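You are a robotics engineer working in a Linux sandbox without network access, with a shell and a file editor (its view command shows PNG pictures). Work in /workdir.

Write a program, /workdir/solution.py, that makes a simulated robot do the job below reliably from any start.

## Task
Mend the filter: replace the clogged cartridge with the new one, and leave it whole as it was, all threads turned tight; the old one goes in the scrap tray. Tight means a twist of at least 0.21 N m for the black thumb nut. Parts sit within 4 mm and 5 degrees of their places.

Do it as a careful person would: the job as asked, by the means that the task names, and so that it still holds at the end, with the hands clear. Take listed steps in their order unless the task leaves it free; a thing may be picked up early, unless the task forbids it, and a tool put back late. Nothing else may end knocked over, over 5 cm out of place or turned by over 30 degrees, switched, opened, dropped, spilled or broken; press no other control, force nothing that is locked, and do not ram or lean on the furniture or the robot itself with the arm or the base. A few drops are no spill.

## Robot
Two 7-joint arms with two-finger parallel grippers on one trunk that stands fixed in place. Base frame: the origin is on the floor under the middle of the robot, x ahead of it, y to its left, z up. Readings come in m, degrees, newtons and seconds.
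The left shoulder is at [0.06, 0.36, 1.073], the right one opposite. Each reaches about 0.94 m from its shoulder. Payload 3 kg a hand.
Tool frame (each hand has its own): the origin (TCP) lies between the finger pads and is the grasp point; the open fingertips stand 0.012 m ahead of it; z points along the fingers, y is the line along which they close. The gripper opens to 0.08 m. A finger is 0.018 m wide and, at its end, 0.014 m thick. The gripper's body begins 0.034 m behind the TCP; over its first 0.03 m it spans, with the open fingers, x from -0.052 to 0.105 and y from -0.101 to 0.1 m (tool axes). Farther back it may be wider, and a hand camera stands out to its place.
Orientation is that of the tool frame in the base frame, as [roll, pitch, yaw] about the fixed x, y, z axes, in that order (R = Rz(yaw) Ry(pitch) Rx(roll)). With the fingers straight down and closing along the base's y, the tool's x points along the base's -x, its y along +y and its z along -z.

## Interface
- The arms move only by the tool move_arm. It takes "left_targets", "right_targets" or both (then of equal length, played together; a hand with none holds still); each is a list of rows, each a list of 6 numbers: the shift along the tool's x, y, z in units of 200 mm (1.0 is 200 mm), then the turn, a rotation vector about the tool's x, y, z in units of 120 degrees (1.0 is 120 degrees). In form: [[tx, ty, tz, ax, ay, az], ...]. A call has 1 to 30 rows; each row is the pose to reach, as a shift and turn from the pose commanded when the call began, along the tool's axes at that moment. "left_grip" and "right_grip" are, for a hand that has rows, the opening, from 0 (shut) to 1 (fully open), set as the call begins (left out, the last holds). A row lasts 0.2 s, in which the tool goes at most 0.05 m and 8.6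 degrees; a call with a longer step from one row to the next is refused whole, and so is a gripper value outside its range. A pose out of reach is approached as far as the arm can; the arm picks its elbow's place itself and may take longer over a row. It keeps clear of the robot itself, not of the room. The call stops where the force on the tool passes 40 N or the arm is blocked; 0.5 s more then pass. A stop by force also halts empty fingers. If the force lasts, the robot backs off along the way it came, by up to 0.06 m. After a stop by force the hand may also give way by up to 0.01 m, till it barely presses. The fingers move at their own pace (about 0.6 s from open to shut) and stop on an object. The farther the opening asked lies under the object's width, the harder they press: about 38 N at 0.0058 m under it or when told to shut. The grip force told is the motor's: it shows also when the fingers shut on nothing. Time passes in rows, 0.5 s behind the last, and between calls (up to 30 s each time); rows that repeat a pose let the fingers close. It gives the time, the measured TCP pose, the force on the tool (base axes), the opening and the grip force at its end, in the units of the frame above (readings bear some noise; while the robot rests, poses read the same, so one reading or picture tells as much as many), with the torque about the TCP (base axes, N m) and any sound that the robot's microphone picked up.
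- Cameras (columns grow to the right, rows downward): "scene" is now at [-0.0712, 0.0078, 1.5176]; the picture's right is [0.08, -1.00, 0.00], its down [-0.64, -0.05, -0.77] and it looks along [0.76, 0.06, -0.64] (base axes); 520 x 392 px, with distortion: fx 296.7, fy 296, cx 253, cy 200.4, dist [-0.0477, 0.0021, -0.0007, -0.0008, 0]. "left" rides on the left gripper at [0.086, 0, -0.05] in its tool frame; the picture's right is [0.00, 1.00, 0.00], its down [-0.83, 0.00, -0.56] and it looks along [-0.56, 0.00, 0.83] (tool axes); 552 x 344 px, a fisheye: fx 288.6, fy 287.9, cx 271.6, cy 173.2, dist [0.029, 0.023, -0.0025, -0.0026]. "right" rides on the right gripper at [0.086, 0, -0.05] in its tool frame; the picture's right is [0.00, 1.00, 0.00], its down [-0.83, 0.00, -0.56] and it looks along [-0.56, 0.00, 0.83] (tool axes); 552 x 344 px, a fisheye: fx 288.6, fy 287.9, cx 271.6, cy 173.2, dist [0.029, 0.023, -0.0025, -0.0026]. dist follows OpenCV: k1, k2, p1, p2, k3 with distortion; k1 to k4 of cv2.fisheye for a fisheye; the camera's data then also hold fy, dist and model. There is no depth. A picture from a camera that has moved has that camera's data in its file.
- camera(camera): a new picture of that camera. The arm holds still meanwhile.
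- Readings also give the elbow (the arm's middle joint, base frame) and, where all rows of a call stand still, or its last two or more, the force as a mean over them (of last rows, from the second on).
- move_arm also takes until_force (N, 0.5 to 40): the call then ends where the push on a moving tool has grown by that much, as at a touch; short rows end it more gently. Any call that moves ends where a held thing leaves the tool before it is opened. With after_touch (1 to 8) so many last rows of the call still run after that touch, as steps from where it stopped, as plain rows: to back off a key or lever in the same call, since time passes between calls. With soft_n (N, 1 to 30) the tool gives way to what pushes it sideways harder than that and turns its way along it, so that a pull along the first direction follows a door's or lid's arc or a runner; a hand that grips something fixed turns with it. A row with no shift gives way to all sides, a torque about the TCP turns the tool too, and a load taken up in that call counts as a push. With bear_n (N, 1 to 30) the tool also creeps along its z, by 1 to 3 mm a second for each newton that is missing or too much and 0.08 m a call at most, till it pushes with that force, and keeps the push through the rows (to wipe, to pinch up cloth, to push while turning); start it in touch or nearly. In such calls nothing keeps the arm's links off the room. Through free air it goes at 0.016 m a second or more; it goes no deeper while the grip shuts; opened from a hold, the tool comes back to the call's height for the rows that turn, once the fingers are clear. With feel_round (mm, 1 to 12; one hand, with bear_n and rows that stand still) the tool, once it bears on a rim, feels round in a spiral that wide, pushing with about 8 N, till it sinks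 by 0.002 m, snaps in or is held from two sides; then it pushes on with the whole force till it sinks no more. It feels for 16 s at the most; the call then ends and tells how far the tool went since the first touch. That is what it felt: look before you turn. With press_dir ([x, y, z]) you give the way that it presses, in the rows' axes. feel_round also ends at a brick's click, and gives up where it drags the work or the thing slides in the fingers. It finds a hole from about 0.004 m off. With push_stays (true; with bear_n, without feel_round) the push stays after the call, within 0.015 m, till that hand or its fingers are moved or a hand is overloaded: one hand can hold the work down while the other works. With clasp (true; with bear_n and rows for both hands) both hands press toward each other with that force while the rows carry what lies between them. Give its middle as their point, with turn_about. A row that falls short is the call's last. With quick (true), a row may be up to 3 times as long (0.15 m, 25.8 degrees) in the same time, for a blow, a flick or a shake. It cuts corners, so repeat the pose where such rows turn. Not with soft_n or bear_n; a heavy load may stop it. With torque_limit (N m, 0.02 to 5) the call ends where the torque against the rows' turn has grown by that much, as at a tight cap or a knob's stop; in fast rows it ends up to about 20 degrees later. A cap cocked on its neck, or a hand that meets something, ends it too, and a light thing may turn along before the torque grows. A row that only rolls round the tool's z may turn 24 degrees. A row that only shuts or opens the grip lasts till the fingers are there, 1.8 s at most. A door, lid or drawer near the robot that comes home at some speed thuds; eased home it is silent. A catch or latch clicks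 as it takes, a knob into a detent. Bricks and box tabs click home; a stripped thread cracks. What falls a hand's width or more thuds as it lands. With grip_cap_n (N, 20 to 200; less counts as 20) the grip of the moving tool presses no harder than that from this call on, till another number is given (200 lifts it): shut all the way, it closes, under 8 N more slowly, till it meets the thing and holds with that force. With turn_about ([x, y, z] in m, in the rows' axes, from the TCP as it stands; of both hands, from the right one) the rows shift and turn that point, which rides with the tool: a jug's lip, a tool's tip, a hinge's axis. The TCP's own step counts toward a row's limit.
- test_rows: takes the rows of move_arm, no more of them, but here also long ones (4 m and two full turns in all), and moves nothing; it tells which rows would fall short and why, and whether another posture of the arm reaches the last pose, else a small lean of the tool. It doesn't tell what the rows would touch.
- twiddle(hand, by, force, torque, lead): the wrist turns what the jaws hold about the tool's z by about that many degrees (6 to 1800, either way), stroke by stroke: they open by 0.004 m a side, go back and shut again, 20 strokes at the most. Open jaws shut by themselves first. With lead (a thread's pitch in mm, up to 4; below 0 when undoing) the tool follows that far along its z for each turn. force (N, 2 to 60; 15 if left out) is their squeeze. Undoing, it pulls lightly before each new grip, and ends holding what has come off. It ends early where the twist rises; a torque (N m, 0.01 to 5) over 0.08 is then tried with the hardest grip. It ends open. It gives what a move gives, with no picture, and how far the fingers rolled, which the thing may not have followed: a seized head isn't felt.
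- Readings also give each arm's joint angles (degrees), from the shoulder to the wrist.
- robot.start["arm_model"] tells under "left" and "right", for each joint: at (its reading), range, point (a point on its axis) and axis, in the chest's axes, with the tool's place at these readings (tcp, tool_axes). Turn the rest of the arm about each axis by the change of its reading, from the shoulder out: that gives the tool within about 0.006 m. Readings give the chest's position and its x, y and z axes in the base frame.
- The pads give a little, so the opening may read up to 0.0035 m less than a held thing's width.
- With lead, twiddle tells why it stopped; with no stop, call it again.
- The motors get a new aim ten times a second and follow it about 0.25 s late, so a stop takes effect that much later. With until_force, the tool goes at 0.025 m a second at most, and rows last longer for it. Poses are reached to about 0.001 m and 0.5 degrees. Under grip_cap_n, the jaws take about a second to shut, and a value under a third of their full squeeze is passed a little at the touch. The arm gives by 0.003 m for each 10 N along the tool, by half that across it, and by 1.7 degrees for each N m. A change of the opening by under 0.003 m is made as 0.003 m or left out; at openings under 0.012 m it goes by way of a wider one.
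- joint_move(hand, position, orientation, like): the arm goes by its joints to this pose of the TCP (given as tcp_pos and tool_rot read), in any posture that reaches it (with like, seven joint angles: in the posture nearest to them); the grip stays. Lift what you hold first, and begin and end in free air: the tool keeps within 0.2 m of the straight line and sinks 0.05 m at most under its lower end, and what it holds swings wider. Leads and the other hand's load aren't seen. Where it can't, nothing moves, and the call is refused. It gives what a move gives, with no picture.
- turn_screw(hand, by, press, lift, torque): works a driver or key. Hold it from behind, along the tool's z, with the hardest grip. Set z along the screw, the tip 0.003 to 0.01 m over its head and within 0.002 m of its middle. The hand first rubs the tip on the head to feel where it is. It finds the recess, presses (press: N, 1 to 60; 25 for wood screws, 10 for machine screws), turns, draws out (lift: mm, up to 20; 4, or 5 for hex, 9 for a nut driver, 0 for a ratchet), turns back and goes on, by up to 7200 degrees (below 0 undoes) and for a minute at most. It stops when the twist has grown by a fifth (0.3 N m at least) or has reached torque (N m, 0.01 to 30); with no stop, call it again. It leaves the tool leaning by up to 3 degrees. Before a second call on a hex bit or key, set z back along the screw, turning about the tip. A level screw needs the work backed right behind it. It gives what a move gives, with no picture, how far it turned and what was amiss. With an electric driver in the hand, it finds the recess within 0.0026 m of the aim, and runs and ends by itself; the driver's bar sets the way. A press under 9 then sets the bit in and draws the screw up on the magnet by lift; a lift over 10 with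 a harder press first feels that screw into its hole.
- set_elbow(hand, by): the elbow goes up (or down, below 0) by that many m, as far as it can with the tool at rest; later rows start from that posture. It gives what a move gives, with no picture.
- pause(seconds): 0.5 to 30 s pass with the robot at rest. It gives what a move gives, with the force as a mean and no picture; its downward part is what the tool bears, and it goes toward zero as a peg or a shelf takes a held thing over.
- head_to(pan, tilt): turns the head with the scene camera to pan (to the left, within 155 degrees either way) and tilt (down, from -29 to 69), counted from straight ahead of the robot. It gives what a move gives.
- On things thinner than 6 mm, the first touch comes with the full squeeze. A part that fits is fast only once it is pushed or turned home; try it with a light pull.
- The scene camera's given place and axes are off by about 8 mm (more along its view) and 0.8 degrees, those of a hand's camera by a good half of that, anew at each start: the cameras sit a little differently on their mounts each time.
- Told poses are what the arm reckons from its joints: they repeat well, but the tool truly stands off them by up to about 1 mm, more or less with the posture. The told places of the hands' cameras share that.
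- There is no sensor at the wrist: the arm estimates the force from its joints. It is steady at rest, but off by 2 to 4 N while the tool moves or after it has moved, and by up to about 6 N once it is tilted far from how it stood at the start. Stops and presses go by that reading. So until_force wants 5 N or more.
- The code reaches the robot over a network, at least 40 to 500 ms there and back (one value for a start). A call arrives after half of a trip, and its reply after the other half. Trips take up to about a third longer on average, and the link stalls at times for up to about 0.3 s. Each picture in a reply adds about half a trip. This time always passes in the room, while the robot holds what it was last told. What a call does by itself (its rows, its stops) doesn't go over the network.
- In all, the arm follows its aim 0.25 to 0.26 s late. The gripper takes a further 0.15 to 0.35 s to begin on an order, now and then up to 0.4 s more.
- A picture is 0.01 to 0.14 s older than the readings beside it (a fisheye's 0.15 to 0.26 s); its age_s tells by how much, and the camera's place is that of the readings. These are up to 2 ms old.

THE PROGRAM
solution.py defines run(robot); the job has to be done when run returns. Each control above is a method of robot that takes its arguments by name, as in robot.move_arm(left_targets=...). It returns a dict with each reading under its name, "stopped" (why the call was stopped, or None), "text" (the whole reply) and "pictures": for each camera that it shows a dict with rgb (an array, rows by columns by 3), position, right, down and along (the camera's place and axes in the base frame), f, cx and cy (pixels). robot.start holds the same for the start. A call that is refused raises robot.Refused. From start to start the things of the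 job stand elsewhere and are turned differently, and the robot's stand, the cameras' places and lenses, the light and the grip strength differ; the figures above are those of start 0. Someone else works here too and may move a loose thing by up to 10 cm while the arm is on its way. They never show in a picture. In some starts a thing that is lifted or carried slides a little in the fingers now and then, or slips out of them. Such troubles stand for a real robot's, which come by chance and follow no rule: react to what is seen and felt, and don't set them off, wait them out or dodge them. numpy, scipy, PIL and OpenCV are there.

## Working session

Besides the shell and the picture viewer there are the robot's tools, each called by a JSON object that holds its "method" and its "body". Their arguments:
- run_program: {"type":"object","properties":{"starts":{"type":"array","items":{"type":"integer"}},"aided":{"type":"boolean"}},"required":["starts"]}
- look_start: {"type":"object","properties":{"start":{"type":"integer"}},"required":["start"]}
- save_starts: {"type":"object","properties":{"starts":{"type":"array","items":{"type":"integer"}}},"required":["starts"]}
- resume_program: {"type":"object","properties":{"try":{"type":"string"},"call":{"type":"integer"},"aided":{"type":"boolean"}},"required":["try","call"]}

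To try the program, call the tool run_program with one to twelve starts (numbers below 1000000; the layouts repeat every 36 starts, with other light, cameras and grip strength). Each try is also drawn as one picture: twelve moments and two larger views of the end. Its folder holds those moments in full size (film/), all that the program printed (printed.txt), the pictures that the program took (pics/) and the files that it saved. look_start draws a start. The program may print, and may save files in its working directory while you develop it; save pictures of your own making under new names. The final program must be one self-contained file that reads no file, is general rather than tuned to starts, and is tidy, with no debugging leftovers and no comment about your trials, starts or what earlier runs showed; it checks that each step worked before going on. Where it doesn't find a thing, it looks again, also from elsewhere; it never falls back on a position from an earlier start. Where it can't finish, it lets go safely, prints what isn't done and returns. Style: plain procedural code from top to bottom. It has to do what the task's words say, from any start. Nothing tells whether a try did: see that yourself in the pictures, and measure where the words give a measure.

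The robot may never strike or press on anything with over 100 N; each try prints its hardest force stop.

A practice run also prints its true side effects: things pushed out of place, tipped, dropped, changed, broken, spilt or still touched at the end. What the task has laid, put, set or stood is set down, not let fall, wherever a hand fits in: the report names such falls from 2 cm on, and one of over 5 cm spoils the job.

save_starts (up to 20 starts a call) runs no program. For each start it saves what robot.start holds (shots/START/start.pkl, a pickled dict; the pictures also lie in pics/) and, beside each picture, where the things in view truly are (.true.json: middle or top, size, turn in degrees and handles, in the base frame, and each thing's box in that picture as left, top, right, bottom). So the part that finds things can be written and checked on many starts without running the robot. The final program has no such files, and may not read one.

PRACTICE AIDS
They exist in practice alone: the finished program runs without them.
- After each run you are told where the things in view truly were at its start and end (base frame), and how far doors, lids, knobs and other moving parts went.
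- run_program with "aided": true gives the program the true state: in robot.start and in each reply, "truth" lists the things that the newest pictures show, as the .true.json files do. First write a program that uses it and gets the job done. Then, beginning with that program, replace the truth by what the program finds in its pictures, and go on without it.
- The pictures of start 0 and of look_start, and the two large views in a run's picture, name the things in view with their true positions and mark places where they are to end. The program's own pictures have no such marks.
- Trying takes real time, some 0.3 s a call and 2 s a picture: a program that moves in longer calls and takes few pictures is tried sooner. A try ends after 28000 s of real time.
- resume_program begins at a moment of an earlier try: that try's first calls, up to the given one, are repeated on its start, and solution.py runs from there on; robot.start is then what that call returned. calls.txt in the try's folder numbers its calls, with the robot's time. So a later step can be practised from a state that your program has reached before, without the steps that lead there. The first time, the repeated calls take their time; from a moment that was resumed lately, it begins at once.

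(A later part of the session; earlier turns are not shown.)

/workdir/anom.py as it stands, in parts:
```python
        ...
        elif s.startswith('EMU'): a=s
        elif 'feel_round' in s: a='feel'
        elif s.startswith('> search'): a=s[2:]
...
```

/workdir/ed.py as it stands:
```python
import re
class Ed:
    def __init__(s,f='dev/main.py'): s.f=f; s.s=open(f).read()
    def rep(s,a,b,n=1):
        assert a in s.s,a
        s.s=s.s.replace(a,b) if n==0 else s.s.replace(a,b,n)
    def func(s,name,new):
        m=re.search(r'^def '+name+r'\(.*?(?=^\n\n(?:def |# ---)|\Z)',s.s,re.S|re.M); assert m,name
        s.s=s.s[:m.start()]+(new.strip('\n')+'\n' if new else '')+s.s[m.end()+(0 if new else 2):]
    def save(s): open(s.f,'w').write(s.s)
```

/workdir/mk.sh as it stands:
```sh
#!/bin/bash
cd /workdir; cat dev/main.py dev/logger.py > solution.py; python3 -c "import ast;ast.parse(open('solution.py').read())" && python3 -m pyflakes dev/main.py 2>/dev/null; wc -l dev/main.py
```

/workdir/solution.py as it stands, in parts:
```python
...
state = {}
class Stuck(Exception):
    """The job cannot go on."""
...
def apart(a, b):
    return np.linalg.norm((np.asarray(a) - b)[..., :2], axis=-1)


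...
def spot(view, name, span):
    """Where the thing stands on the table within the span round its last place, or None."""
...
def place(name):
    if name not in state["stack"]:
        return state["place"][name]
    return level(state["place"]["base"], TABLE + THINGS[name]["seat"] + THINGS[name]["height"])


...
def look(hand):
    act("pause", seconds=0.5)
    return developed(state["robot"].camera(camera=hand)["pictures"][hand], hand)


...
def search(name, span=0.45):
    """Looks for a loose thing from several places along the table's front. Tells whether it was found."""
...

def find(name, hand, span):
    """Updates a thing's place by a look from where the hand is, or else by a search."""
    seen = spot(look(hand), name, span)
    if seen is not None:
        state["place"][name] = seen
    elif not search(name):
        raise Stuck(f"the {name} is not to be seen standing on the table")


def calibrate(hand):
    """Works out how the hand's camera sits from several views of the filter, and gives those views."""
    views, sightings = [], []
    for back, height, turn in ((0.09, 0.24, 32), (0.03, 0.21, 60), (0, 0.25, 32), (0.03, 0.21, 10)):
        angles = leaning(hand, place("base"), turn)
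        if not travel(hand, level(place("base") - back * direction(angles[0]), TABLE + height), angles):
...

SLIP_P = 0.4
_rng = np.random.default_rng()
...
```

```bash
cd /workdir && python3 - <<'EOF'
from ed import Ed
e=Ed()
e.func('find','''
def find(name, hand, span):
    """Updates a thing's place by a look from where the hand is, or else by a search. Notes other parts that moved."""
    view = look(hand)
    for other in state["place"].keys() - {name, "base", "tray", *state["stack"]}:
        seen = spot(view, other, 0.12)
        if seen is not None and apart(seen, place(other)) > 0.02:
            state["place"][other] = seen
    seen = spot(view, name, span)
    if seen is not None:
        state["place"][name] = seen
    elif not search(name):
        raise Stuck(f"the {name} is not to be seen standing on the table")
''')
e.save()
a=Ed('anom.py')
a.rep("        elif 'feel_round' in s","        elif s.startswith('= spot') and n>40 and 'tray' not in s and (m:=re.search(r'err\\((\\S+) (\\S+)\\)',s)) and abs(float(m[1]))+abs(float(m[2]))>15: a=s\n        elif 'feel_round' in s")
a.save()
EOF
./mk.sh; sed -i 's/^SLIP_P = 0$/SLIP_P = 0.4/' solution.py; OMP_NUM_THREADS=1 python3 dev/fake.py 1 2 23 7 16 18
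```

```text
1000 dev/main.py
23 ok  t=890 n=250  | takes 9 searches 0; moved new cartridge to [ 0.02  -0.232] #40; moved thumb nut to [-0.085 -0.171] #62  (52s)
 7 BAD t=512 n=151 part=7#62 | takes 5 searches 1; moved new cartridge to [-0.087 -0.067] #40; moved thumb nut to [-0.084 -0.155] #69 The filter is not mended: the new cartridge is not to be seen standing on the table. On the rod: nothing. (47s)
16 ok  t=908 n=262  | takes 10 searches 1; moved housing to [-0.025 -0.217] #112; slipped sealing disc fell 44 #176; slip sealing disc #176; moved sealing disc to [-0.105  0.111] #178 The sealing disc slipped out of the fingers. (59s)
18 BAD t=541 n=175 rod=-1#85 part=1#126 | takes 14 searches 0; slipped sealing disc fell 24 #85; slip sealing disc #85; moved sealing disc to [-0.115  0.072] #102; slipped carbon block fell 38 #111; slip carbon block #111; moved thumb nut to [-0.016 -0.17 ] #113 The sealing disc slipped out of the fingers. The carbon block slipped out of the fingers. The filter is not mended: the new cartridge could not be brought to its place. On the rod: nothing. (46s)
```

```bash
cd /workdir; ls; wc -l dev/*.py; cat mk.sh
```

```text
anom.py
dev
ed.py
flt.sh
lg.py
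m1.png
m2.png
mk.sh
mont.py
pic.py
pics
runs
shots
solution.py
start0
summ.py
t.py
    27 dev/cam.py
    21 dev/dbg.py
   154 dev/exp2.py
    26 dev/exp_tight.py
   214 dev/fake.py
    52 dev/kin.py
    31 dev/lib0.py
    61 dev/lib1.py
   178 dev/logger.py
  1000 dev/main.py
   906 dev/main_v1.py
    39 dev/plantest.py
    33 dev/replay.py
   127 dev/vis.py
  2869 total
#!/bin/bash
cd /workdir; cat dev/main.py dev/logger.py > solution.py; python3 -c "import ast;ast.parse(open('solution.py').read())" && python3 -m pyflakes dev/main.py 2>/dev/null; wc -l dev/main.py
```

```bash
cd /workdir; sed -n 1,520p dev/main.py
```

```text
"""Mends the water filter: strips the rod, bins the clogged cartridge and builds the filter up with the new one.

Parts are carried with the fingers leaning forward, which puts the hand's camera straight over their bore.
Only the thumb nut is turned with the fingers straight down. A part's place is the middle of its top face.
"""
import cv2
import numpy as np
from scipy.ndimage import binary_dilation, binary_opening, distance_transform_edt
from scipy.optimize import least_squares
from scipy.spatial.transform import Rotation

TABLE = 0.85
ROD_TIP = TABLE + 0.149
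THREAD_START = TABLE + 0.142
PITCH = 1.25
SNUG = 0.2
TIGHT = (0.33, 0.33, 0.28)
LEAN = 57.0
OUTWARD = 27.0
LEAFLET_SLOPE = 0.5
BOTTLE_FOOT = 0.129
CELL = 0.004
UP = np.array([0.0, 0.0, 1.0])
AROUND = np.array([[np.cos(a), np.sin(a), 0.0] for a in np.radians(np.arange(0, 360, 4))])
FLIP = np.diag([-1.0, 1.0, -1.0])
SIDE = {"left": -1, "right": 1}
OTHER = {"left": "right", "right": "left"}

# band: how far the top's colour reaches down the side; seat: the bottom's height over the table on the rod;
# sunk and short: how far the grasp point lies under the top and before the axis; lean: the fingers' angle from
# the vertical; side: the side of the filter on which the part is laid by (1 is right).
FIELDS = ("tint", "radius", "height", "band", "seat", "sunk", "short", "lean", "side")
THINGS = {name: dict(zip(FIELDS, row)) for name, row in {
    "clogged cartridge": ("white", 0.0205, 0.052, 0.004, 0.024, 0.011, 0.0, LEAN, -1),
    "new cartridge": ("white", 0.0205, 0.052, 0.052, 0.024, 0.011, 0.0, LEAN, 1),
    "carbon block": ("white", 0.0205, 0.04, 0.004, 0.076, 0.012, 0.0, LEAN, -1),
    "sealing disc": ("blue", 0.0205, 0.012, 0.012, 0.116, -0.006, 0.002, 50.0, -1),
    "housing": ("blue", 0.0285, 0.11, 0.004, 0.024, 0.017, 0.003, LEAN, 1),
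    "thumb nut": ("black", 0.016, 0.018, 0.018, 0.134, 0.0, 0.002, 50.0, 1),
    "base": ("white", 0.0654, 0.0175, 0.0),
    "tray": ("orange", 0.068, 0.026, 0.026),
}.items()}

# The hand's shape in the right tool's frame. Boxes (x, y, z from and to): palm, box under the palm, camera, flange,
# and the joint behind the wrist, which stands out sideways while the hand leans.
BOXES = [np.mgrid[x0:x1:4j, y0:y1:10j, z0:z1:4j].reshape(3, -1).T for x0, x1, y0, y1, z0, z1 in (
    (-0.032, 0.032, -0.102, 0.102, -0.105, -0.036), (-0.052, -0.032, -0.03, 0.03, -0.091, -0.046),
    (0.032, 0.111, -0.02, 0.02, -0.089, -0.055), (0.0, 0.06, -0.06, 0.06, -0.15, -0.12),
    (-0.12, 0.07, 0.03, 0.15, -0.27, -0.16))]
WRIST = np.vstack([0.052 * AROUND[::6] - z * UP for z in np.linspace(0.12, 0.29, 8)])
UPRIGHT_JOINTS = [-8, -23, -2, 136, -1, 66, -10]
LEANING_JOINTS = [-9, -29, -1, 154, -88, 22, -78]

state = {}


class Stuck(Exception):
    """The job cannot go on."""


class Slipped(Exception):
    """The carried part has left the fingers."""


def direction(degrees):
    return np.array([np.cos(np.radians(degrees)), np.sin(np.radians(degrees)), 0.0])


def level(point, z):
    return np.array([point[0], point[1], z])


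def apart(a, b):
    return np.linalg.norm((np.asarray(a) - b)[..., :2], axis=-1)


# ---------------------------------------------------------------- pictures

def mounted(picture, mount):
    """The picture with its camera's place corrected by a shift and a turn in the camera's own axes."""
    axes = np.array([picture["right"], picture["down"], picture["along"]]).T
    return dict(picture, eye=picture["position"] + axes @ mount[:3],
                axes=axes @ Rotation.from_rotvec(mount[3:]).as_matrix())


def developed(picture, camera):
    """The picture freed of its colour cast, with the camera's best known place."""
    rgb = picture["rgb"].astype(np.float32)
    high, low = rgb.max(2), rgb.min(2)
    greys = rgb[(low > 0.7 * high) & (low > 60) & (high < 250)]
    cast = np.median(greys / greys.mean(1, keepdims=True), axis=0) if len(greys) > 500 else np.ones(3)
    return dict(mounted(picture, state["mount"][camera]), image=(rgb / cast).astype(np.float32), camera=camera)


def project(view, points):
    x, y, z = np.moveaxis((points - view["eye"]) @ view["axes"], -1, 0)
    k = view["dist"]
    if view["model"] == "fisheye":
        r = np.hypot(x, y) + 1e-9
        t = np.arctan2(r, z)
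        scale = t * (1 + k[0] * t**2 + k[1] * t**4 + k[2] * t**6 + k[3] * t**8) / r
        u, v = x * scale, y * scale
    else:
        x, y = x / np.maximum(z, 1e-3), y / np.maximum(z, 1e-3)
        r2 = np.minimum(x * x + y * y, 4)
        scale = 1 + k[0] * r2 + k[1] * r2**2 + k[4] * r2**3
        u = x * scale + 2 * k[2] * x * y + k[3] * (r2 + 2 * x * x)
        v = y * scale + 2 * k[3] * x * y + k[2] * (r2 + 2 * y * y)
    return np.stack([view["cx"] + view["f"] * u, view["cy"] + view["fy"] * v], -1)


def sample(view, points):
    pixels = np.clip(project(view, points), -10, 5000).astype(np.float32)
    return cv2.remap(view["image"], pixels, None, cv2.INTER_LINEAR, borderValue=(np.nan,) * 3)


def blanked(view, points):
    """The picture without what lies within the outline of the points."""
    outline = cv2.convexHull(np.clip(project(view, points), -2000, 2000).round().astype(np.int32))
    return dict(view, image=cv2.fillConvexPoly(view["image"].copy(), outline, (np.nan,) * 3))


def tinted(colours, tint):
    r, g, b = np.moveaxis(colours, -1, 0)
    high, low = colours.max(-1), colours.min(-1)
    if tint == "blue":
        return (b > 1.6 * r) & (b > 1.3 * g) & (b > 45)
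    if tint == "white":
        return (low > 0.72 * high) & (low > 55)
    if tint == "black":
        return (high < 75) & (high - low < 20)
    hue = (g - b) / np.maximum(r - b, 1)
    if tint == "orange":
        return (hue > 0.36) & (hue < 0.58) & (b < 0.45 * r) & (r > 60)
    return (hue > -0.03) & (hue < 0.48) & (g < 0.75 * r) & (r > 50)


def grid(centre, z, half, cell):
    steps = cell * np.arange(-round(half / cell), round(half / cell) + 1)
    x, y = np.meshgrid(centre[0] + steps, centre[1] + steps, indexing="ij")
    return np.stack([x, y, np.full_like(x, z)], -1)


def ring(values, inner, outer, cell):
    """The mean of the values over a ring round each cell."""
    count = int(outer / cell) + 1
    distance = cell * np.hypot(*np.mgrid[-count:count + 1, -count:count + 1])
    kernel = ((distance >= inner) & (distance <= outer)).astype(np.float32)
    return cv2.filter2D(np.nan_to_num(values.astype(np.float32)), -1, kernel / kernel.sum())


def peak(score, points):
    index = np.unravel_index(score.argmax(), score.shape)
    return points[index], score[index]


def trace(view, name, top, radius, span):
    """The points of a round thing's outline that lie within the span of where it is expected."""
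    thing = THINGS[name]
    rim = top + radius * AROUND
    rim[((view["eye"] - rim) * AROUND).sum(1) > 0, 2] -= thing["band"]
    step = 0.5 * np.linalg.norm(top - view["eye"]) / view["f"]
    offsets = step * np.arange(-int(span / step) - 8, int(span / step) + 9)
    colours = sample(view, rim[:, None] + offsets[:, None] * AROUND[:, None])
    own = tinted(colours, thing["tint"])
    change = np.nan_to_num(np.linalg.norm(colours[:, 7:-3] - colours[:, 3:-7], axis=2))
    change *= own[:, :-10] * np.where(own[:, 10:], 0.4, 1.0)
    index = np.clip(change.argmax(1), 1, change.shape[1] - 2)
    before, at, after = (change[np.arange(len(rim)), index + k] for k in (-1, 0, 1))
    good = (np.minimum(before, after) > 0.6 * at) & (np.maximum(before, after) <= at) & (at > 8)
    shift = offsets[index + 5] + 0.5 * step * (before - after) / np.minimum(before - 2 * at + after, -1e-6)
    return (rim + shift[:, None] * AROUND)[good]


def misfit(circle, points, radius):
    return np.append(apart(points, np.append(circle[:2], 0)) - circle[2], 0.3 * (circle[2] - radius))


def fit(view, name, top, span=0.006):
    """The thing's place by its outline, or None if the outline doesn't bear it out."""
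    pixel = np.linalg.norm(top - view["eye"]) / view["f"]
    radius = THINGS[name]["radius"] / pixel
    circle = np.append(top[:2] / pixel, radius)
    for width in (span, span / 2, 0.001):
        points = trace(view, name, level(circle * pixel, top[2]), circle[2] * pixel, width) / pixel
        if len(points) < 12:
            return None
        for scale in (2.0, 0.5):
            circle = least_squares(misfit, circle, loss="cauchy", f_scale=scale, args=(points, radius)).x
    borne = np.sum(np.abs(misfit(circle, points, radius)) < 1) / len(AROUND)
    if borne < 0.25 or abs(circle[2] - radius) > 1.5 + 0.06 * radius:
        return None
    return level(circle * pixel, top[2])


def likeness(view, name, points, cell):
    """How much the picture looks like the thing's top at each of the points."""
    radius = THINGS[name]["radius"]
    colours = sample(view, points)
    own, wood = tinted(colours, THINGS[name]["tint"]), tinted(colours, "wood")
    if name == "tray":
        return ring(own, 0.02, 0.048, cell) * (1 - ring(own, 0.07, 0.09, cell))
    if name == "base":
        return ring(own | tinted(colours, "blue"), 0.04, 0.06, cell) * ring(wood, 0.072, 0.09, cell)
    inside = ring(own, 0.008, radius - 0.002, cell)
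    if name == "housing":
        return inside * (1 - ring(own, radius + 0.003, radius + 0.01, cell))
    score = inside * ring(wood | tinted(colours, "orange"), radius + 0.003, radius + 0.011, cell)
    if THINGS[name]["tint"] == "white":
        bore = ring(colours[..., 1], 0, 0.003, cell) / (ring(colours[..., 1], 0.008, 0.016, cell) + 1)
        score *= np.clip(3 * (1 - bore), 0, 1)
    return score


def spot(view, name, span):
    """Where the thing stands on the table within the span round its last place, or None."""
    near, thing, cell = state["place"][name], THINGS[name], 0.002
    points = grid(near, TABLE + thing["height"], span + 0.09, cell)
    if name not in ("base", "tray"):
        view = blanked(view, part_points("housing", level(place("base"), ROD_TIP + 0.01)))
    score = likeness(view, name, points, cell) * (apart(points, near) < span)
    score *= (inland(points) > 0) & (room(points) > 0)
    if name == "tray":
        top, value = peak(score, points)
        if value < 0.55:
            return None
        blob = tinted(sample(view, points), "orange") & (apart(points, top) < 0.08)
        return level(np.array(cv2.minAreaRect(1000 * points[blob][:, :2].astype(np.float32))[0]) / 1000, top[2])
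    for other in state["place"].keys() - {name, "tray"} - set(state["stack"]):
        score *= apart(points, place(other)) > THINGS[other]["radius"] + 0.01
    for _ in range(3):
        top, value = peak(score, points)
        seen = fit(view, name, top, 0.008) if value > 0.3 else None
        if seen is not None and score[apart(points, seen) < 0.003].any():
            return seen
        score *= apart(points, top) > thing["radius"]
    return None


# ---------------------------------------------------------------- the table and what stands on it

def place(name):
    if name not in state["stack"]:
        return state["place"][name]
    return level(state["place"]["base"], TABLE + THINGS[name]["seat"] + THINGS[name]["height"])


def inland(points):
    """How far the points lie within the table's front and left edges."""
    depth, side = points @ direction(state["facing"]), points @ direction(state["facing"] + 90)
    return np.minimum(depth - state["front"], state["end"] - side)


def room(points):
    """How far the points lie from the tall things: the upright ones, and the white leaflet, which leans back."""
    feet = points - LEAFLET_SLOPE * np.clip(points[..., 2:] - TABLE, 0, 0.2) * direction(state["facing"])
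    gaps = []
    for where, distances in zip((points, feet), state["room"]):
        cells = np.round((where - state["corner"])[..., :2] / CELL).astype(int).clip(0, len(distances) - 1)
        gaps.append(distances[cells[..., 0], cells[..., 1]])
    return np.minimum(*gaps)


def edge(distances, bare):
    """How sharply the bare table ends at its sharpest step outward, and the distance of that step."""
    bins = (distances / CELL).astype(int)
    profile = np.bincount(bins, bare) / np.maximum(np.bincount(bins), 1)
    steps = np.convolve(profile, np.repeat([-1, 1], 4), "valid")[bins.min():]
    return steps.max(), CELL * (bins.min() + steps.argmax() + 4)


def find_edges(points, bare):
    """Finds the way that the table faces, its front edge and its left end."""
    base, fronts = place("base"), []
    for facing in range(-70, 71):
        out, side = (base - points) @ direction(facing), (points - base) @ direction(facing + 90)
        strip = (out > 0.08) & (out < 0.3) & (np.abs(side) < 0.28)
        fronts.append((*edge(out[strip], bare[strip]), facing))
    _, distance, state["facing"] = max(fronts)
    ahead, along = direction(state["facing"]), direction(state["facing"] + 90)
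    state["front"] = base @ ahead - distance
    depth, side = points @ ahead - state["front"], (points - base) @ along
    strip = (depth > 0.02) & (depth < 0.26) & (side > 0.1) & (side < 0.5)
    state["end"] = base @ along + edge(side[strip], bare[strip])[1]


def bottle_foot(points, colours, wooden):
    """The points under the water bottle. The table shows through it, but paler, in a round patch."""
    red, blue = colours[..., 0], colours[..., 2]
    redness = np.nansum(wooden * (red - blue) / (red + blue + 10), 0) / np.maximum(np.isfinite(red).sum(0), 1)
    outside, inside = (ring(redness, low, low + 0.012, CELL) for low in (BOTTLE_FOOT, BOTTLE_FOOT - 0.012))
    middle, contrast = peak((outside - inside) * (inland(points) > BOTTLE_FOOT), points)
    return (apart(points, middle) < BOTTLE_FOOT + 0.012) & (contrast > 0.08)


def chart(views):
    """Maps the table: whatever hides its top in all views and is no known thing counts as tall."""
    points = grid(place("base"), TABLE, 0.6, CELL)
    colours = np.array([sample(view, points) for view in views])
    counts = np.maximum(np.isfinite(colours[..., 0]).sum(0), 1)
    wooden = np.array([ring(tinted(seen, "wood") | tinted(seen, "orange"), 0, 0.006, CELL) > 0.8 for seen in colours])
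    share = wooden.sum(0) / counts
    find_edges(points, share**2)
    tall = (share < 0.15) & (inland(points) > 0.025)
    for name in state["place"]:
        tall &= apart(points, place(name)) > THINGS[name]["radius"] + 0.015
    bulk = binary_dilation(binary_opening(tall, np.ones((17, 17))), iterations=5)
    tall = bulk & binary_opening(tall, np.ones((9, 9)))
    white = ring(tall * tinted(colours, "white").sum(0) / counts, 0, 0.07, CELL) > 0.4 * ring(tall, 0, 0.07, CELL)
    bottle = bottle_foot(points, colours, wooden)
    state["corner"] = points[0, 0]
    state["room"] = [CELL * (distance_transform_edt(~kind) - distance_transform_edt(kind))
                     for kind in (tall & ~white | bottle, tall & white & ~bottle)]


def post_gap(points, top, radius):
    """The least gap between the points and an upright round thing. Heights are better known, so they count double."""
    return np.maximum(apart(points, top) - radius, 2 * (points[:, 2] - top[2])).min()


def clearance(points, skip=()):
    """The least gap between the points and anything on the table but the skipped things."""
    base, facing = place("base"), state["facing"]
    posts = [(place(name), THINGS[name]["radius"]) for name in state["place"].keys() - skip - {"base"}]
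    posts.append((level(base, TABLE + 0.024), THINGS["base"]["radius"]))
    posts += [(level(base + 0.056 * direction(facing) + side * direction(facing + 90), TABLE + 0.082), 0.012)
              for side in (0, 0.025, 0.05, 0.075)]
    if "rod" not in skip:
        posts.append((level(base, ROD_TIP), 0.005))
    return min(room(points).min(), *(post_gap(points, top, radius) for top, radius in posts))


def attitude(angles):
    """The tool's axes for a heading, a lean and a roll."""
    return Rotation.from_euler("ZYX", angles + [180, 0, 0], degrees=True).as_matrix() @ FLIP


def upright(angles):
    return angles[1] < 25


def hand_points(hand, point, angles, opening):
    fingers = [[x, side * (opening / 2 + y), z] for side in (-1, 1) for x in (-0.009, 0.009)
               for y, z in ((0, 0.012), (0.014, 0.012), (0, -0.01), (0.02, -0.012), (0.032, -0.034))]
    shape = np.vstack([fingers, WRIST, *(BOXES[:-1] if upright(angles) else BOXES)])
    return point + shape * [1, SIDE[hand], 1] @ attitude(angles).T


def part_points(name, top):
    rim = top + THINGS[name]["radius"] * np.vstack([AROUND[::6], np.zeros(3), 0.5 * AROUND[::12]])
    return np.vstack([rim, rim - THINGS[name]["height"] * UP])


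def opening_for(name):
    return min(0.08, 2 * THINGS[name]["radius"] + 0.022)


def grasp_point(name, top, angles):
    return top - THINGS[name]["sunk"] * UP - THINGS[name]["short"] * direction(angles[0])


def bearing(hand, point):
    x, y = (point - state["shoulder"][hand])[:2]
    return np.degrees(np.arctan2(y, x))


def leaning(hand, point, turn=OUTWARD, lean=LEAN):
    """A leaning stance at a point, turned outward from the shoulder's line so that the wrist stays bent."""
    return np.array([bearing(hand, point) - SIDE[hand] * turn, lean, 0])


def nearer_hand(point):
    return min(SIDE, key=lambda hand: apart(point, state["shoulder"][hand]))


def approach(hand, name, top, from_above=False):
    """The stance in which the hand best holds a part at this place, its clearance, and its points."""
    skip = {name} | ({"rod", *state["stack"]} if apart(top, place("base")) < 0.01 else set())
    skip |= {"tray"} if apart(top, place("tray")) < 0.04 else set()
    if from_above:
        turns = np.arange(-52, 37, 3)
        tilt = 12 if apart(top, state["shoulder"][hand]) > 0.76 else 0
        stances = [np.append(heading, tilt * direction(bearing(hand, top) - heading)[:2] * [1, -1])
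                   for heading in SIDE[hand] * (3 * turns - 110)]
    else:
        turns = np.arange(-12, 43, 6)
        stances = [leaning(hand, top, OUTWARD + turn, THINGS[name]["lean"]) for turn in turns]
    hands = [hand_points(hand, grasp_point(name, top, angles), angles, opening_for(name)) for angles in stances]
    gaps = np.array([clearance(points, skip) for points in hands])
    best = np.argmax(np.minimum(gaps, 0.025) - 4e-6 * turns**2)
    return stances[best], gaps[best], hands[best]


def parking_place(hand, name, from_above, refused):
    """A free place near the filter, away from the edges and from where the hands are still to go."""
    thing, base = THINGS[name], place("base")
    errands = [(side, "new cartridge", level(base, TABLE + 0.076)) for side in SIDE]
    errands.append(("left", "clogged cartridge", place("tray") + 0.03 * UP))
    if "new cartridge" not in (name, *state["stack"]):
        errands.append((state["hand"]["new cartridge"], "new cartridge", place("new cartridge")))
    reserved = np.vstack([approach(*errand)[2] for errand in errands])
    spots = grid(base, TABLE + thing["height"], 0.45, 0.015).reshape(-1, 3)
    reach = apart(spots, state["shoulder"][hand])
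    free = (inland(spots) > thing["radius"] + 0.022) & (room(spots) > thing["radius"] + 0.02)
    free &= (reach > 0.5) & (reach < (0.74 if from_above else 0.82))
    free &= (spots - base) @ direction(state["facing"]) < 0.08
    for top in refused:
        free &= apart(spots, top) > 0.05
    spots = spots[free]
    crossing = np.maximum(0, 0.04 + thing["side"] * (spots - base) @ direction(state["facing"] + 90))
    costs = apart(spots, base) + 3 * np.maximum(0, 0.075 - inland(spots)) + 2 * crossing
    chosen, least = None, np.inf
    for cost, top in zip(np.sort(costs), spots[np.argsort(costs)]):
        room_left = clearance(part_points(name, top), {name}) - 0.005
        gap = min(room_left, post_gap(reserved, top, thing["radius"]))
        if room_left > 0.005 and cost + 15 * max(0, 0.022 - gap) < least:
            room_left = min(approach(hand, name, top, mode)[1] for mode in {False, from_above})
            cost += 15 * max(0, 0.022 - min(gap, room_left))
            if room_left > 0.005 and cost < least:
                chosen, least = top, cost
    if chosen is None:
        raise Stuck(f"there is no free place for the {name}")
    return chosen


# ---------------------------------------------------------------- moving

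def act(control, **arguments):
    """Calls a control of the robot, keeps its readings and notices when the carried part is gone."""
    reading = state["reading"] = getattr(state["robot"], control)(**arguments)
    if state["held"]:
        hand, name, _ = state["held"]
        if reading[hand + "_finger_gap"] < 2 * THINGS[name]["radius"] - 0.006 or "left the" in str(reading["stopped"]):
            raise Slipped
    return reading["stopped"]


def look(hand):
    act("pause", seconds=0.5)
    return developed(state["robot"].camera(camera=hand)["pictures"][hand], hand)


def tcp(hand):
    return np.array(state["reading"][hand + "_tcp_pos"])


def tool_axes(hand):
    return Rotation.from_euler("xyz", state["reading"][hand + "_tool_rot"], degrees=True).as_matrix()


def stance(hand):
    """The hand's heading, lean and roll. Upright, the heading counts on past a half turn, as the wrist does."""
    angles = Rotation.from_matrix(tool_axes(hand) @ FLIP).as_euler("ZYX", degrees=True) - [180, 0, 0]
    about = SIDE[hand] * (-150 - state["reading"][hand + "_joint angles"][6]) if upright(angles) else 0
    return angles + [360 * round((about - angles[0]) / 360), 0, 0]


def move(hand, goal, angles=None, step=0.045, **options):
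    """Moves the tool in a straight line, easing in and out. Tells why it was stopped, if it was."""
    start, axes, first = tcp(hand), tool_axes(hand), stance(hand)
    turn = np.zeros(3) if angles is None else angles - first
    count = 1 + int(1.5 * max(np.linalg.norm(goal - start) / step, np.linalg.norm(turn) / 8))
    if count > 28:
        return (move(hand, (start + goal) / 2, first + turn / 2, step, **options)
                or move(hand, goal, first + turn, step, **options))
    rows = []
    for time in np.arange(1, count + 1) / count:
        share = time * time * (3 - 2 * time)
        spin = Rotation.from_matrix(axes.T @ attitude(first + share * turn)).as_rotvec(degrees=True)
        rows.append([*((goal - start) @ axes * share / 0.2).tolist(), *(spin / 120).tolist()])
    return act("move_arm", **{hand + "_targets": rows}, **options)


def settle(hand, goal, angles):
    """Corrects the tool's pose unless it is close already or bears on something. Tells whether it is near."""
    for _ in range(2):
        close = np.linalg.norm(tcp(hand) - goal) < 0.0006 and np.abs(stance(hand) - angles).max() < 0.45
        if not close and np.linalg.norm(state["reading"][hand + "_contact_force"]) < 8:
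            move(hand, goal, angles, 0.02)
    return np.linalg.norm(tcp(hand) - goal) < 0.004 and np.abs(stance(hand) - angles).max() < 2


def set_jaws(hand, opening):
    act("move_arm", **{hand + "_targets": [[0.0] * 6], hand + "_grip": opening / 0.08})


def rise(hand, z, step=0.03):
    if tcp(hand)[2] < z - 0.002:
        move(hand, level(tcp(hand), z), None, step)


def held_top():
    hand, _, offset = state["held"]
    return tcp(hand) + tool_axes(hand) @ offset


def route_gaps(hand, route):
    """The clearances of the hand and its load along a list of (point, angles). A load off the table counts as near."""
    gaps = []
    carried = state["held"] if state["held"] and state["held"][0] == hand else None
    for (start, first), (goal, last) in zip(route, route[1:]):
        count = 2 + int(max(np.linalg.norm(goal - start) / 0.012, np.linalg.norm(last - first) / 6))
        for share in np.linspace(0, 1, count):
            point, angles = start + share * (goal - start), first + share * (last - first)
            points = hand_points(hand, point, angles, state["reading"][hand + "_finger_gap"])
            if carried:
                points = np.vstack([points, part_points(carried[1], point + attitude(angles) @ carried[2])])
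                gaps.append(min(clearance(points, {carried[1]}), max(0.012, inland(point) - 0.02)))
            else:
                gaps.append(clearance(points))
    return np.array(gaps)


def go(hand, goal, angles):
    """Goes straight to a point, or else over the low things and round the tall ones. Tells whether it got there."""
    start, end = (tcp(hand), stance(hand)), (goal, angles)
    low = max(start[0][2], goal[2])
    routes = [[start, end]]
    if route_gaps(hand, routes[0]).min() < 0.025:
        for z in np.arange(low, max(low, TABLE + 0.28) + 0.001, 0.03):
```

```bash
cd /workdir; sed -n 520,1000p dev/main.py
```

```text
        for z in np.arange(low, max(low, TABLE + 0.28) + 0.001, 0.03):
            over = [(level(point, z), pose) for point, pose in (start, end)]
            for back in (0, 0.05, 0.11):
                detour = [(point - back * direction(state["facing"]), pose) for point, pose in over if back]
                routes.append([start, over[0], *detour, over[1], end])
    route = min(routes, key=lambda route: np.sum(0.01 + np.exp(-route_gaps(hand, route) / 0.005)))
    gaps = route_gaps(hand, route)
    if gaps.min() < min(0, gaps[0] - 0.003):
        return False
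    for point, pose in route[1:]:
        if np.linalg.norm(point - tcp(hand)) > 0.002 or np.abs(pose - stance(hand)).max() > 1:
            if move(hand, point, pose) and move(hand, point, pose, until_force=12):
                return False
    return np.linalg.norm(goal - tcp(hand)) < 0.01


def home(hand, from_above):
    """The hand's point and stance at rest, before the table."""
    point = level(state["shoulder"][hand], TABLE + 0.26) + [0.42 if from_above else 0.46, -0.08 * SIDE[hand], 0]
    return point, np.array([-180 * SIDE[hand], 0, 0] if from_above else [-36 * SIDE[hand], LEAN, 0])


def take_posture(hand, from_above):
    point, angles = home(hand, from_above)
    joints = UPRIGHT_JOINTS if from_above else LEANING_JOINTS
    if np.abs(np.subtract(state["reading"][hand + "_joint angles"], joints)).max() > 4:
        orientation = Rotation.from_matrix(attitude(angles)).as_euler("xyz", degrees=True)
        act("joint_move", hand=hand, position=point.tolist(), orientation=orientation.tolist(), like=joints)


def rest(hand, from_above=False):
    """Brings the hand home and the arm into its standard posture, from which it drifts as it works."""
    if not go(hand, *home(hand, upright(stance(hand)))):
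        raise Stuck(f"the {hand} hand has no way back")
    take_posture(hand, from_above)


def travel(hand, goal, angles):
    """Goes to a point in free air, with the other hand out of the way. Tells whether it got there."""
    other = OTHER[hand]
    if apart(tcp(other), home(other, False)[0]) > 0.05:
        rest(other, upright(stance(other)))
    if upright(angles) != upright(stance(hand)):
        rest(hand, upright(angles))
    return go(hand, goal, angles)


# ---------------------------------------------------------------- finding things

def search(name, span=0.45):
    """Looks for a loose thing from several places along the table's front. Tells whether it was found."""
    along, ahead = direction(state["facing"] + 90), direction(state["facing"])
    for shift, height in ((0, 0.22), (0.12, 0.26), (-0.12, 0.26), (0.3, 0.26), (-0.3, 0.26)):
        side = np.clip(state["place"][name] @ along + shift, place("base") @ along - 0.36, state["end"])
        point = level(side * along + (state["front"] - 0.01) * ahead, TABLE + height)
        hand = nearer_hand(point)
        if state["held"] and state["held"][0] == hand or not travel(hand, point, leaning(hand, point)):
            continue
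        found = spot(look(hand), name, span)
        if found is not None:
            state["place"][name] = found
            return True
    return False


def find(name, hand, span):
    """Updates a thing's place by a look from where the hand is, or else by a search. Notes other parts that moved."""
    view = look(hand)
    for other in state["place"].keys() - {name, "base", "tray", *state["stack"]}:
        seen = spot(view, other, 0.12)
        if seen is not None and apart(seen, place(other)) > 0.02:
            state["place"][other] = seen
    seen = spot(view, name, span)
    if seen is not None:
        state["place"][name] = seen
    elif not search(name):
        raise Stuck(f"the {name} is not to be seen standing on the table")


def calibrate(hand):
    """Works out how the hand's camera sits from several views of the filter, and gives those views."""
    views, sightings = [], []
    for back, height, turn in ((0.09, 0.24, 32), (0.03, 0.21, 60), (0, 0.25, 32), (0.03, 0.21, 10)):
        angles = leaning(hand, place("base"), turn)
        if not travel(hand, level(place("base") - back * direction(angles[0]), TABLE + height), angles):
            continue
        view = look(hand)
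        views.append(view)
        base = fit(view, "base", place("base"), 0.008) if sightings else spot(view, "base", 0.15)
        lid = None if base is None else fit(view, "housing", level(base, place("housing")[2]))
        if lid is not None:
            sightings += [(view, (top - view["eye"]) @ view["axes"], top[2]) for top in (base, lid)]
            state["place"]["base"] = base

    def misses(values):
        errors = [values[:3] / 2.5, values[3:6] / 5]
        for view, ray, z in sightings:
            camera = mounted(view, values[:6] / 1000)
            ray = camera["axes"] @ ray
            point = camera["eye"] + ray * (z - camera["eye"][2]) / ray[2]
            errors.append((1000 * (point - place("base"))[:2] - values[6:]) / 0.3)
        return np.concatenate(errors)

    values = least_squares(misses, np.zeros(8), loss="soft_l1", f_scale=2).x
    if len(sightings) < 6 or np.abs(misses(values)).max() > 8:
        return []
    state["mount"][hand] = values[:6] / 1000
    state["place"]["base"] = place("base") + np.append(values[6:], 0) / 1000
    return views


def spot_filter(views):
    """Where a blue lid stands over a bright foot in the views taken together, or None."""
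    feet, lids = (grid((0.7, 0), TABLE + z, 0.6, CELL) for z in (THINGS["base"]["height"], 0.134))
    score = 0
    for view in views:
        blue = tinted(sample(view, lids), "blue")
        lid = ring(blue, 0.016, 0.026, CELL) * (1 - ring(blue, 0.036, 0.046, CELL))
        score = score + likeness(view, "base", feet, CELL) * cv2.dilate(lid, np.ones((5, 5)))
    base, value = peak(score, feet)
    return base if value > 0.6 else None


def survey():
    """Draws both hands back, then finds the filter, the table, the tray and the new cartridge."""
    views = [developed(state["robot"].start["pictures"][camera], camera) for camera in ("scene", "left", "right")]
    for hand in SIDE:
        point, angles = home(hand, True)
        move(hand, tcp(hand) - max(0, tcp(hand)[0] - point[0]) * direction(0))
        move(hand, point, angles)
        views.append(look(hand))
    base = spot_filter(views)
    for turn in (35, -25):
        if base is None:
            for hand in SIDE:
                point, angles = home(hand, True)
                move(hand, point + 0.08 * UP, angles + [SIDE[hand] * turn, 0, 0])
                views.append(look(hand))
                move(hand, point, angles)
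            base = spot_filter(views)
    if base is None:
        raise Stuck("the filter is not to be seen")
    state["place"] = dict.fromkeys(["base", "tray", *state["stack"]], base)
    views = views[1:]
    chart(views)
    for hand in sorted(SIDE, key=lambda hand: hand == nearer_hand(base)):
        views += calibrate(hand) or (search("base") and calibrate(hand)) or []
        if not state["mount"][hand].any():
            raise Stuck(f"the {hand} hand's camera does not make out the filter")
    views = [mounted(view, state["mount"][view["camera"]]) for view in views]
    chart(views)
    for name in ("tray", "new cartridge"):
        state["place"][name] = place("base")
        sightings = [top for top in (spot(view, name, 0.55) for view in views[2:]) if top is not None]
        if len(sightings) > 1:
            state["place"][name] = min(sightings, key=lambda top: apart(sightings, top).sum())
        elif not search(name, 0.6):
            raise Stuck(f"the {name} is not to be seen")
    chart(views)


# ---------------------------------------------------------------- handling parts

def let_go(hand, name):
    """Opens the fingers and lifts them clear of the part, and of the rod if it is near."""
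    state["held"] = None
    set_jaws(hand, opening_for(name))
    rise(hand, max(tcp(hand)[2] + 0.045, ROD_TIP + 0.03 if apart(tcp(hand), place("base")) < 0.06 else 0))


def way_to(name, wanted_gap):
    """The hand, stance and clearance to take a part with: its own hand, leaning, unless that has too little room."""
    top, own = place(name), state["hand"][name]
    if name in state["stack"]:
        return own, *approach(own, name, top)[:2]
    hands = [hand for hand in (own, OTHER[own]) if apart(top, state["shoulder"][hand]) < 0.84] or [nearer_hand(top)]
    ways = [(hand, *approach(hand, name, top, from_above)[:2]) for from_above in (False, True) for hand in hands]
    return max(ways, key=lambda way: min(way[2], wanted_gap))


def take(name, wanted_gap):
    """Grips a part where it stands. Tells whether it holds it."""
    on_rod = name in state["stack"]
    top = place(name)
    hand, angles, gap = way_to(name, wanted_gap)
    rest(hand, upright(angles))
    set_jaws(hand, opening_for(name))
    hover = level(grasp_point(name, top, angles), (ROD_TIP if on_rod else top[2]) + 0.035)
    if gap > 0:
        travel(hand, hover, angles)
    find("base" if on_rod else name, hand, 0.03)
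    if apart(place(name), top) > 0.01 or np.linalg.norm(tcp(hand) - hover) > 0.01:
        return False
    top = place(name)
    goal = grasp_point(name, top, angles)
    move(hand, level(goal, hover[2]), angles)
    if not move(hand, goal, angles, until_force=14) and settle(hand, goal, angles):
        offset = (top - tcp(hand)) @ tool_axes(hand)
        set_jaws(hand, 0)
        if abs(state["reading"][hand + "_finger_gap"] - 2 * THINGS[name]["radius"]) < 0.004:
            state["held"] = hand, name, offset
            return True
    let_go(hand, name)
    return False


def lift():
    """Lifts the held part off the table, or off the rod."""
    hand, name, _ = state["held"]
    floor = ROD_TIP if name in state["stack"] else TABLE
    rise(hand, tcp(hand)[2] + floor + 0.015 + THINGS[name]["height"] - held_top()[2], 0.012)
    if held_top()[2] - THINGS[name]["height"] < floor + 0.004:
        raise Stuck(f"the {name} does not come free")
    if name in state["stack"]:
        state["stack"].remove(name)


def set_down(top):
    """Stands the held part at a place. Tells whether it came to rest there and was let go."""
    hand, name, offset = state["held"]
    angles = approach(hand, name, top, upright(stance(hand)))[0]
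    goal = top - attitude(angles) @ offset
    if not travel(hand, goal + 0.03 * UP, angles):
        return False
    for _ in range(3):
        if not move(hand, goal - 0.0005 * UP, angles, until_force=9) or tcp(hand)[2] < goal[2] + 0.001:
            break
    if tcp(hand)[2] > goal[2] + 0.009:
        rise(hand, goal[2] + 0.05)
        return False
    state["place"][name] = level(held_top(), top[2])
    let_go(hand, name)
    return True


def park():
    hand, name, _ = state["held"]
    refused = []
    for _ in range(4):
        refused.append(parking_place(hand, name, upright(stance(hand)), refused))
        if set_down(refused[-1]):
            return True
    raise Stuck(f"the {name} cannot be set down")


def discard():
    """Stands the held cartridge in the tray, and looks whether it is in there."""
    hand, name, _ = state["held"]
    for _ in range(3):
        angles = approach(hand, name, place("tray") + 0.03 * UP)[0]
        travel(hand, level(place("tray") - 0.085 * direction(angles[0]), TABLE + 0.14), angles)
        tray = spot(look(hand), "tray", 0.15)
        if tray is not None:
            state["place"]["tray"] = tray
        if tray is not None and set_down(level(tray, TABLE + 0.004 + THINGS[name]["height"])):
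            return in_tray(name, hand)
    park()
    search("tray")
    return False


def in_tray(name, hand):
    angles = stance(hand)
    travel(hand, level(place(name) - 0.06 * direction(angles[0]), TABLE + 0.18), angles)
    find("tray", hand, 0.15)
    find(name, hand, 0.15)
    return apart(place(name), place("tray")) < 0.035


def aim_at_rod(angles):
    """Brings the held part's bore just over the rod, going by one picture that shows both."""
    hand, name, _ = state["held"]
    thing = THINGS[name]
    z = ROD_TIP + 0.012 + thing["height"]
    for back in np.array([0, 0.03, 0.06]) + (0.095 if name == "housing" else 0.045):
        top = level(place("base") - back * direction(angles[0]), z)
        if not travel(hand, top - attitude(angles) @ state["held"][2], angles):
            continue
        view = look(hand)
        top = fit(view, name, held_top(), 0.005)
        if top is not None:
            state["held"] = hand, name, (top - tcp(hand)) @ tool_axes(hand)
        view = blanked(view, held_top() + (thing["radius"] + 0.001) * AROUND)
        base = fit(view, "base", place("base"))
        if base is None:
            base = spot(view, "base", 0.15)
        if base is not None:
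            moved, state["place"]["base"] = apart(base, place("base")), base
            if moved < 0.01:
                goal = level(base, z) - attitude(angles) @ state["held"][2]
                move(hand, goal, angles, 0.02)
                move(hand, goal - 0.007 * UP, angles)
                return settle(hand, goal - 0.007 * UP, angles)
    return False


def thread_on():
    """Lowers the held part over the rod, feeling for it where it catches. Tells whether it sits at its place."""
    hand, name, _ = state["held"]
    thing = THINGS[name]
    seat = (THREAD_START if name == "thumb nut" else TABLE + thing["seat"]) + thing["height"]
    angles = approach(hand, name, level(place("base"), seat))[0]
    if aim_at_rod(angles):
        goal = level(place("base"), seat - 0.0015) - attitude(angles) @ state["held"][2]
        for attempt in range(6):
            move(hand, goal, angles, until_force=7 if attempt == 0 else 10)
            if held_top()[2] < seat + 0.002 + 0.0006 * attempt:
                released = held_top()
                state["stack"].append(name)
                let_go(hand, name)
                find("base", hand, 0.03)
                if apart(place("base"), released) < 0.005:
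                    return True
                state["stack"].remove(name)
                state["place"][name] = level(released, TABLE + thing["height"])
                return False
            if attempt % 2 == 1:
                act("move_arm", **{hand + "_targets": [[0.0] * 6] * 3}, bear_n=7, feel_round=4,
                    press_dir=(-UP @ tool_axes(hand)).tolist())
                goal = level(tcp(hand), goal[2])
        rise(hand, tcp(hand)[2] + ROD_TIP + 0.015 + thing["height"] - held_top()[2], 0.012)
    park()
    search("base")
    return False


def recover():
    """Frees the hand after a slip and finds out where the part has gone."""
    hand, name, _ = state["held"]
    top = held_top()
    print(f"The {name} slipped out of the fingers.")
    let_go(hand, name)
    over_rod = apart(top, place("base")) < 0.008
    if name in state["stack"]:
        state["stack"].remove(name)
    state["place"][name] = level(top, TABLE + THINGS[name]["height"])
    if (over_rod and top[2] - THINGS[name]["height"] < ROD_TIP - 0.004) or not search(name):
        if not over_rod:
            raise Stuck(f"the {name} is not to be seen standing on the table")
        state["stack"].append(name)


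def carry(name, deliver):
    """Takes a part and delivers it, beginning anew when it has been moved, has slipped or does not go in."""
    wanted_gap = 0.015
    for _ in range(8):
        loose = name not in state["stack"]
        try:
            if take(name, wanted_gap):
                hand = state["held"][0]
                if deliver is thread_on and not loose:
                    let_go(hand, name)
                    return
                lift()
                if upright(stance(hand)) and deliver is not park:
                    park()
                    wanted_gap = 0.004
                elif deliver():
                    return
        except Slipped:
            recover()
    raise Stuck(f"the {name} could not be brought to its place")


# ---------------------------------------------------------------- the thumb nut

def reach_nut(hand, top):
    """Brings the upright, open hand round the nut. Two views from opposite sides give the rod's axis."""
    for _ in range(5):
        rest(hand, True)
        set_jaws(hand, opening_for("thumb nut"))
        seen = []
        for heading in (-200, -20):
            there = travel(hand, level(place("base"), ROD_TIP + 0.045), np.array([SIDE[hand] * heading, 0, 0]))
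            seen.append(spot(look(hand), "base", 0.03) if there else None)
        if seen[0] is None or seen[1] is None:
            search("base")
            continue
        state["place"]["base"] = np.mean(seen, axis=0)
        if apart(*seen) < 0.006:
            goal, angles = level(place("base"), top - 0.003), np.array([SIDE[hand] * -90, 0, 0])
            move(hand, level(goal, tcp(hand)[2]), angles)
            if not move(hand, goal, angles, until_force=12) and settle(hand, goal, angles):
                base = fit(look(hand), "base", place("base"), 0.004)
                if base is not None and apart(base, goal) < 0.003:
                    return
            rise(hand, ROD_TIP + 0.045)
    raise Stuck("the hand does not get round the thumb nut")


def unscrew(hand):
    name = "thumb nut"
    reach_nut(hand, place(name)[2])
    for _ in range(8):
        stopped = act("twiddle", hand=hand, by=-900, force=25, torque=0.7, lead=-PITCH)
        if "come off" in str(stopped):
            break
    else:
        raise Stuck("the thumb nut does not come off")
    set_jaws(hand, 0)
    state["held"] = hand, name, 0.003 * UP @ tool_axes(hand)
    try:
        lift()
        park()
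    except Slipped:
        recover()
        if name in state["stack"]:
            unscrew(hand)


def twist(hand, degrees, squeeze, torque):
    """Turns the nut down. Tells whether it was the torque that ended the turn."""
    return "torque" in str(act("twiddle", hand=hand, by=degrees, force=squeeze, torque=torque, lead=PITCH))


def tighten(hand):
    """Screws the nut down and then tight. Tells whether that worked and took the turns that the thread has."""
    name = "thumb nut"
    lowest = place(name)[2] - 0.004
    reach_nut(hand, THREAD_START + THINGS[name]["height"])
    turns, tight = 0, False
    for _ in range(8):
        rise(hand, lowest)
        snug = twist(hand, 720, 20, SNUG)
        turns += state["reading"]["fingers rolled"] / 360
        tight = snug and sum(twist(hand, 40, 60, torque) for torque in TIGHT) > 0
        if tight:
            break
    let_go(hand, name)
    return tight and THREAD_START - turns * PITCH / 1000 < TABLE + THINGS[name]["seat"] + 0.002


def give_up():
    """Stands a part that is still held on the table, if that can be done."""
    try:
        if state["held"]:
            park()
    except (Stuck, Slipped, state["robot"].Refused):
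        if state["held"]:
            hand, name, _ = state["held"]
            state["held"] = None
            move(hand, level(tcp(hand), TABLE + 0.015), until_force=8)
            let_go(hand, name)


def run(robot):
    state.clear()
    state.update(robot=robot, reading=robot.start, held=None,
                 mount={camera: np.zeros(6) for camera in ("scene", "left", "right")},
                 shoulder={hand: np.add(robot.start["arm_model"][hand]["point"][0], robot.start["chest position"])
                           for hand in SIDE},
                 stack=["clogged cartridge", "carbon block", "sealing disc", "housing", "thumb nut"])
    try:
        survey()
        turner = nearer_hand(place("base"))
        state["hand"] = {"thumb nut": turner, "housing": "right", "new cartridge": "right",
                         "sealing disc": "left", "carbon block": "left", "clogged cartridge": "left"}
        unscrew(turner)
        carry("housing", park)
        carry("sealing disc", park)
        carry("carbon block", park)
        carry("clogged cartridge", discard)
        carry("new cartridge", thread_on)
        carry("carbon block", thread_on)
        carry("sealing disc", thread_on)
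        for attempt in range(2):
            if attempt:
                unscrew(turner)
                carry("housing", park)
            carry("housing", thread_on)
            carry("thumb nut", thread_on)
            if tighten(turner):
                break
        else:
            raise Stuck("the thumb nut does not turn down tight on the housing")
        print("The filter is mended.")
    except (Stuck, robot.Refused) as reason:
        print(f"The filter is not mended: {reason}. On the rod: {', '.join(state['stack']) or 'nothing'}.")
        give_up()
    for hand in SIDE:
        go(hand, *home(hand, upright(stance(hand))))
```

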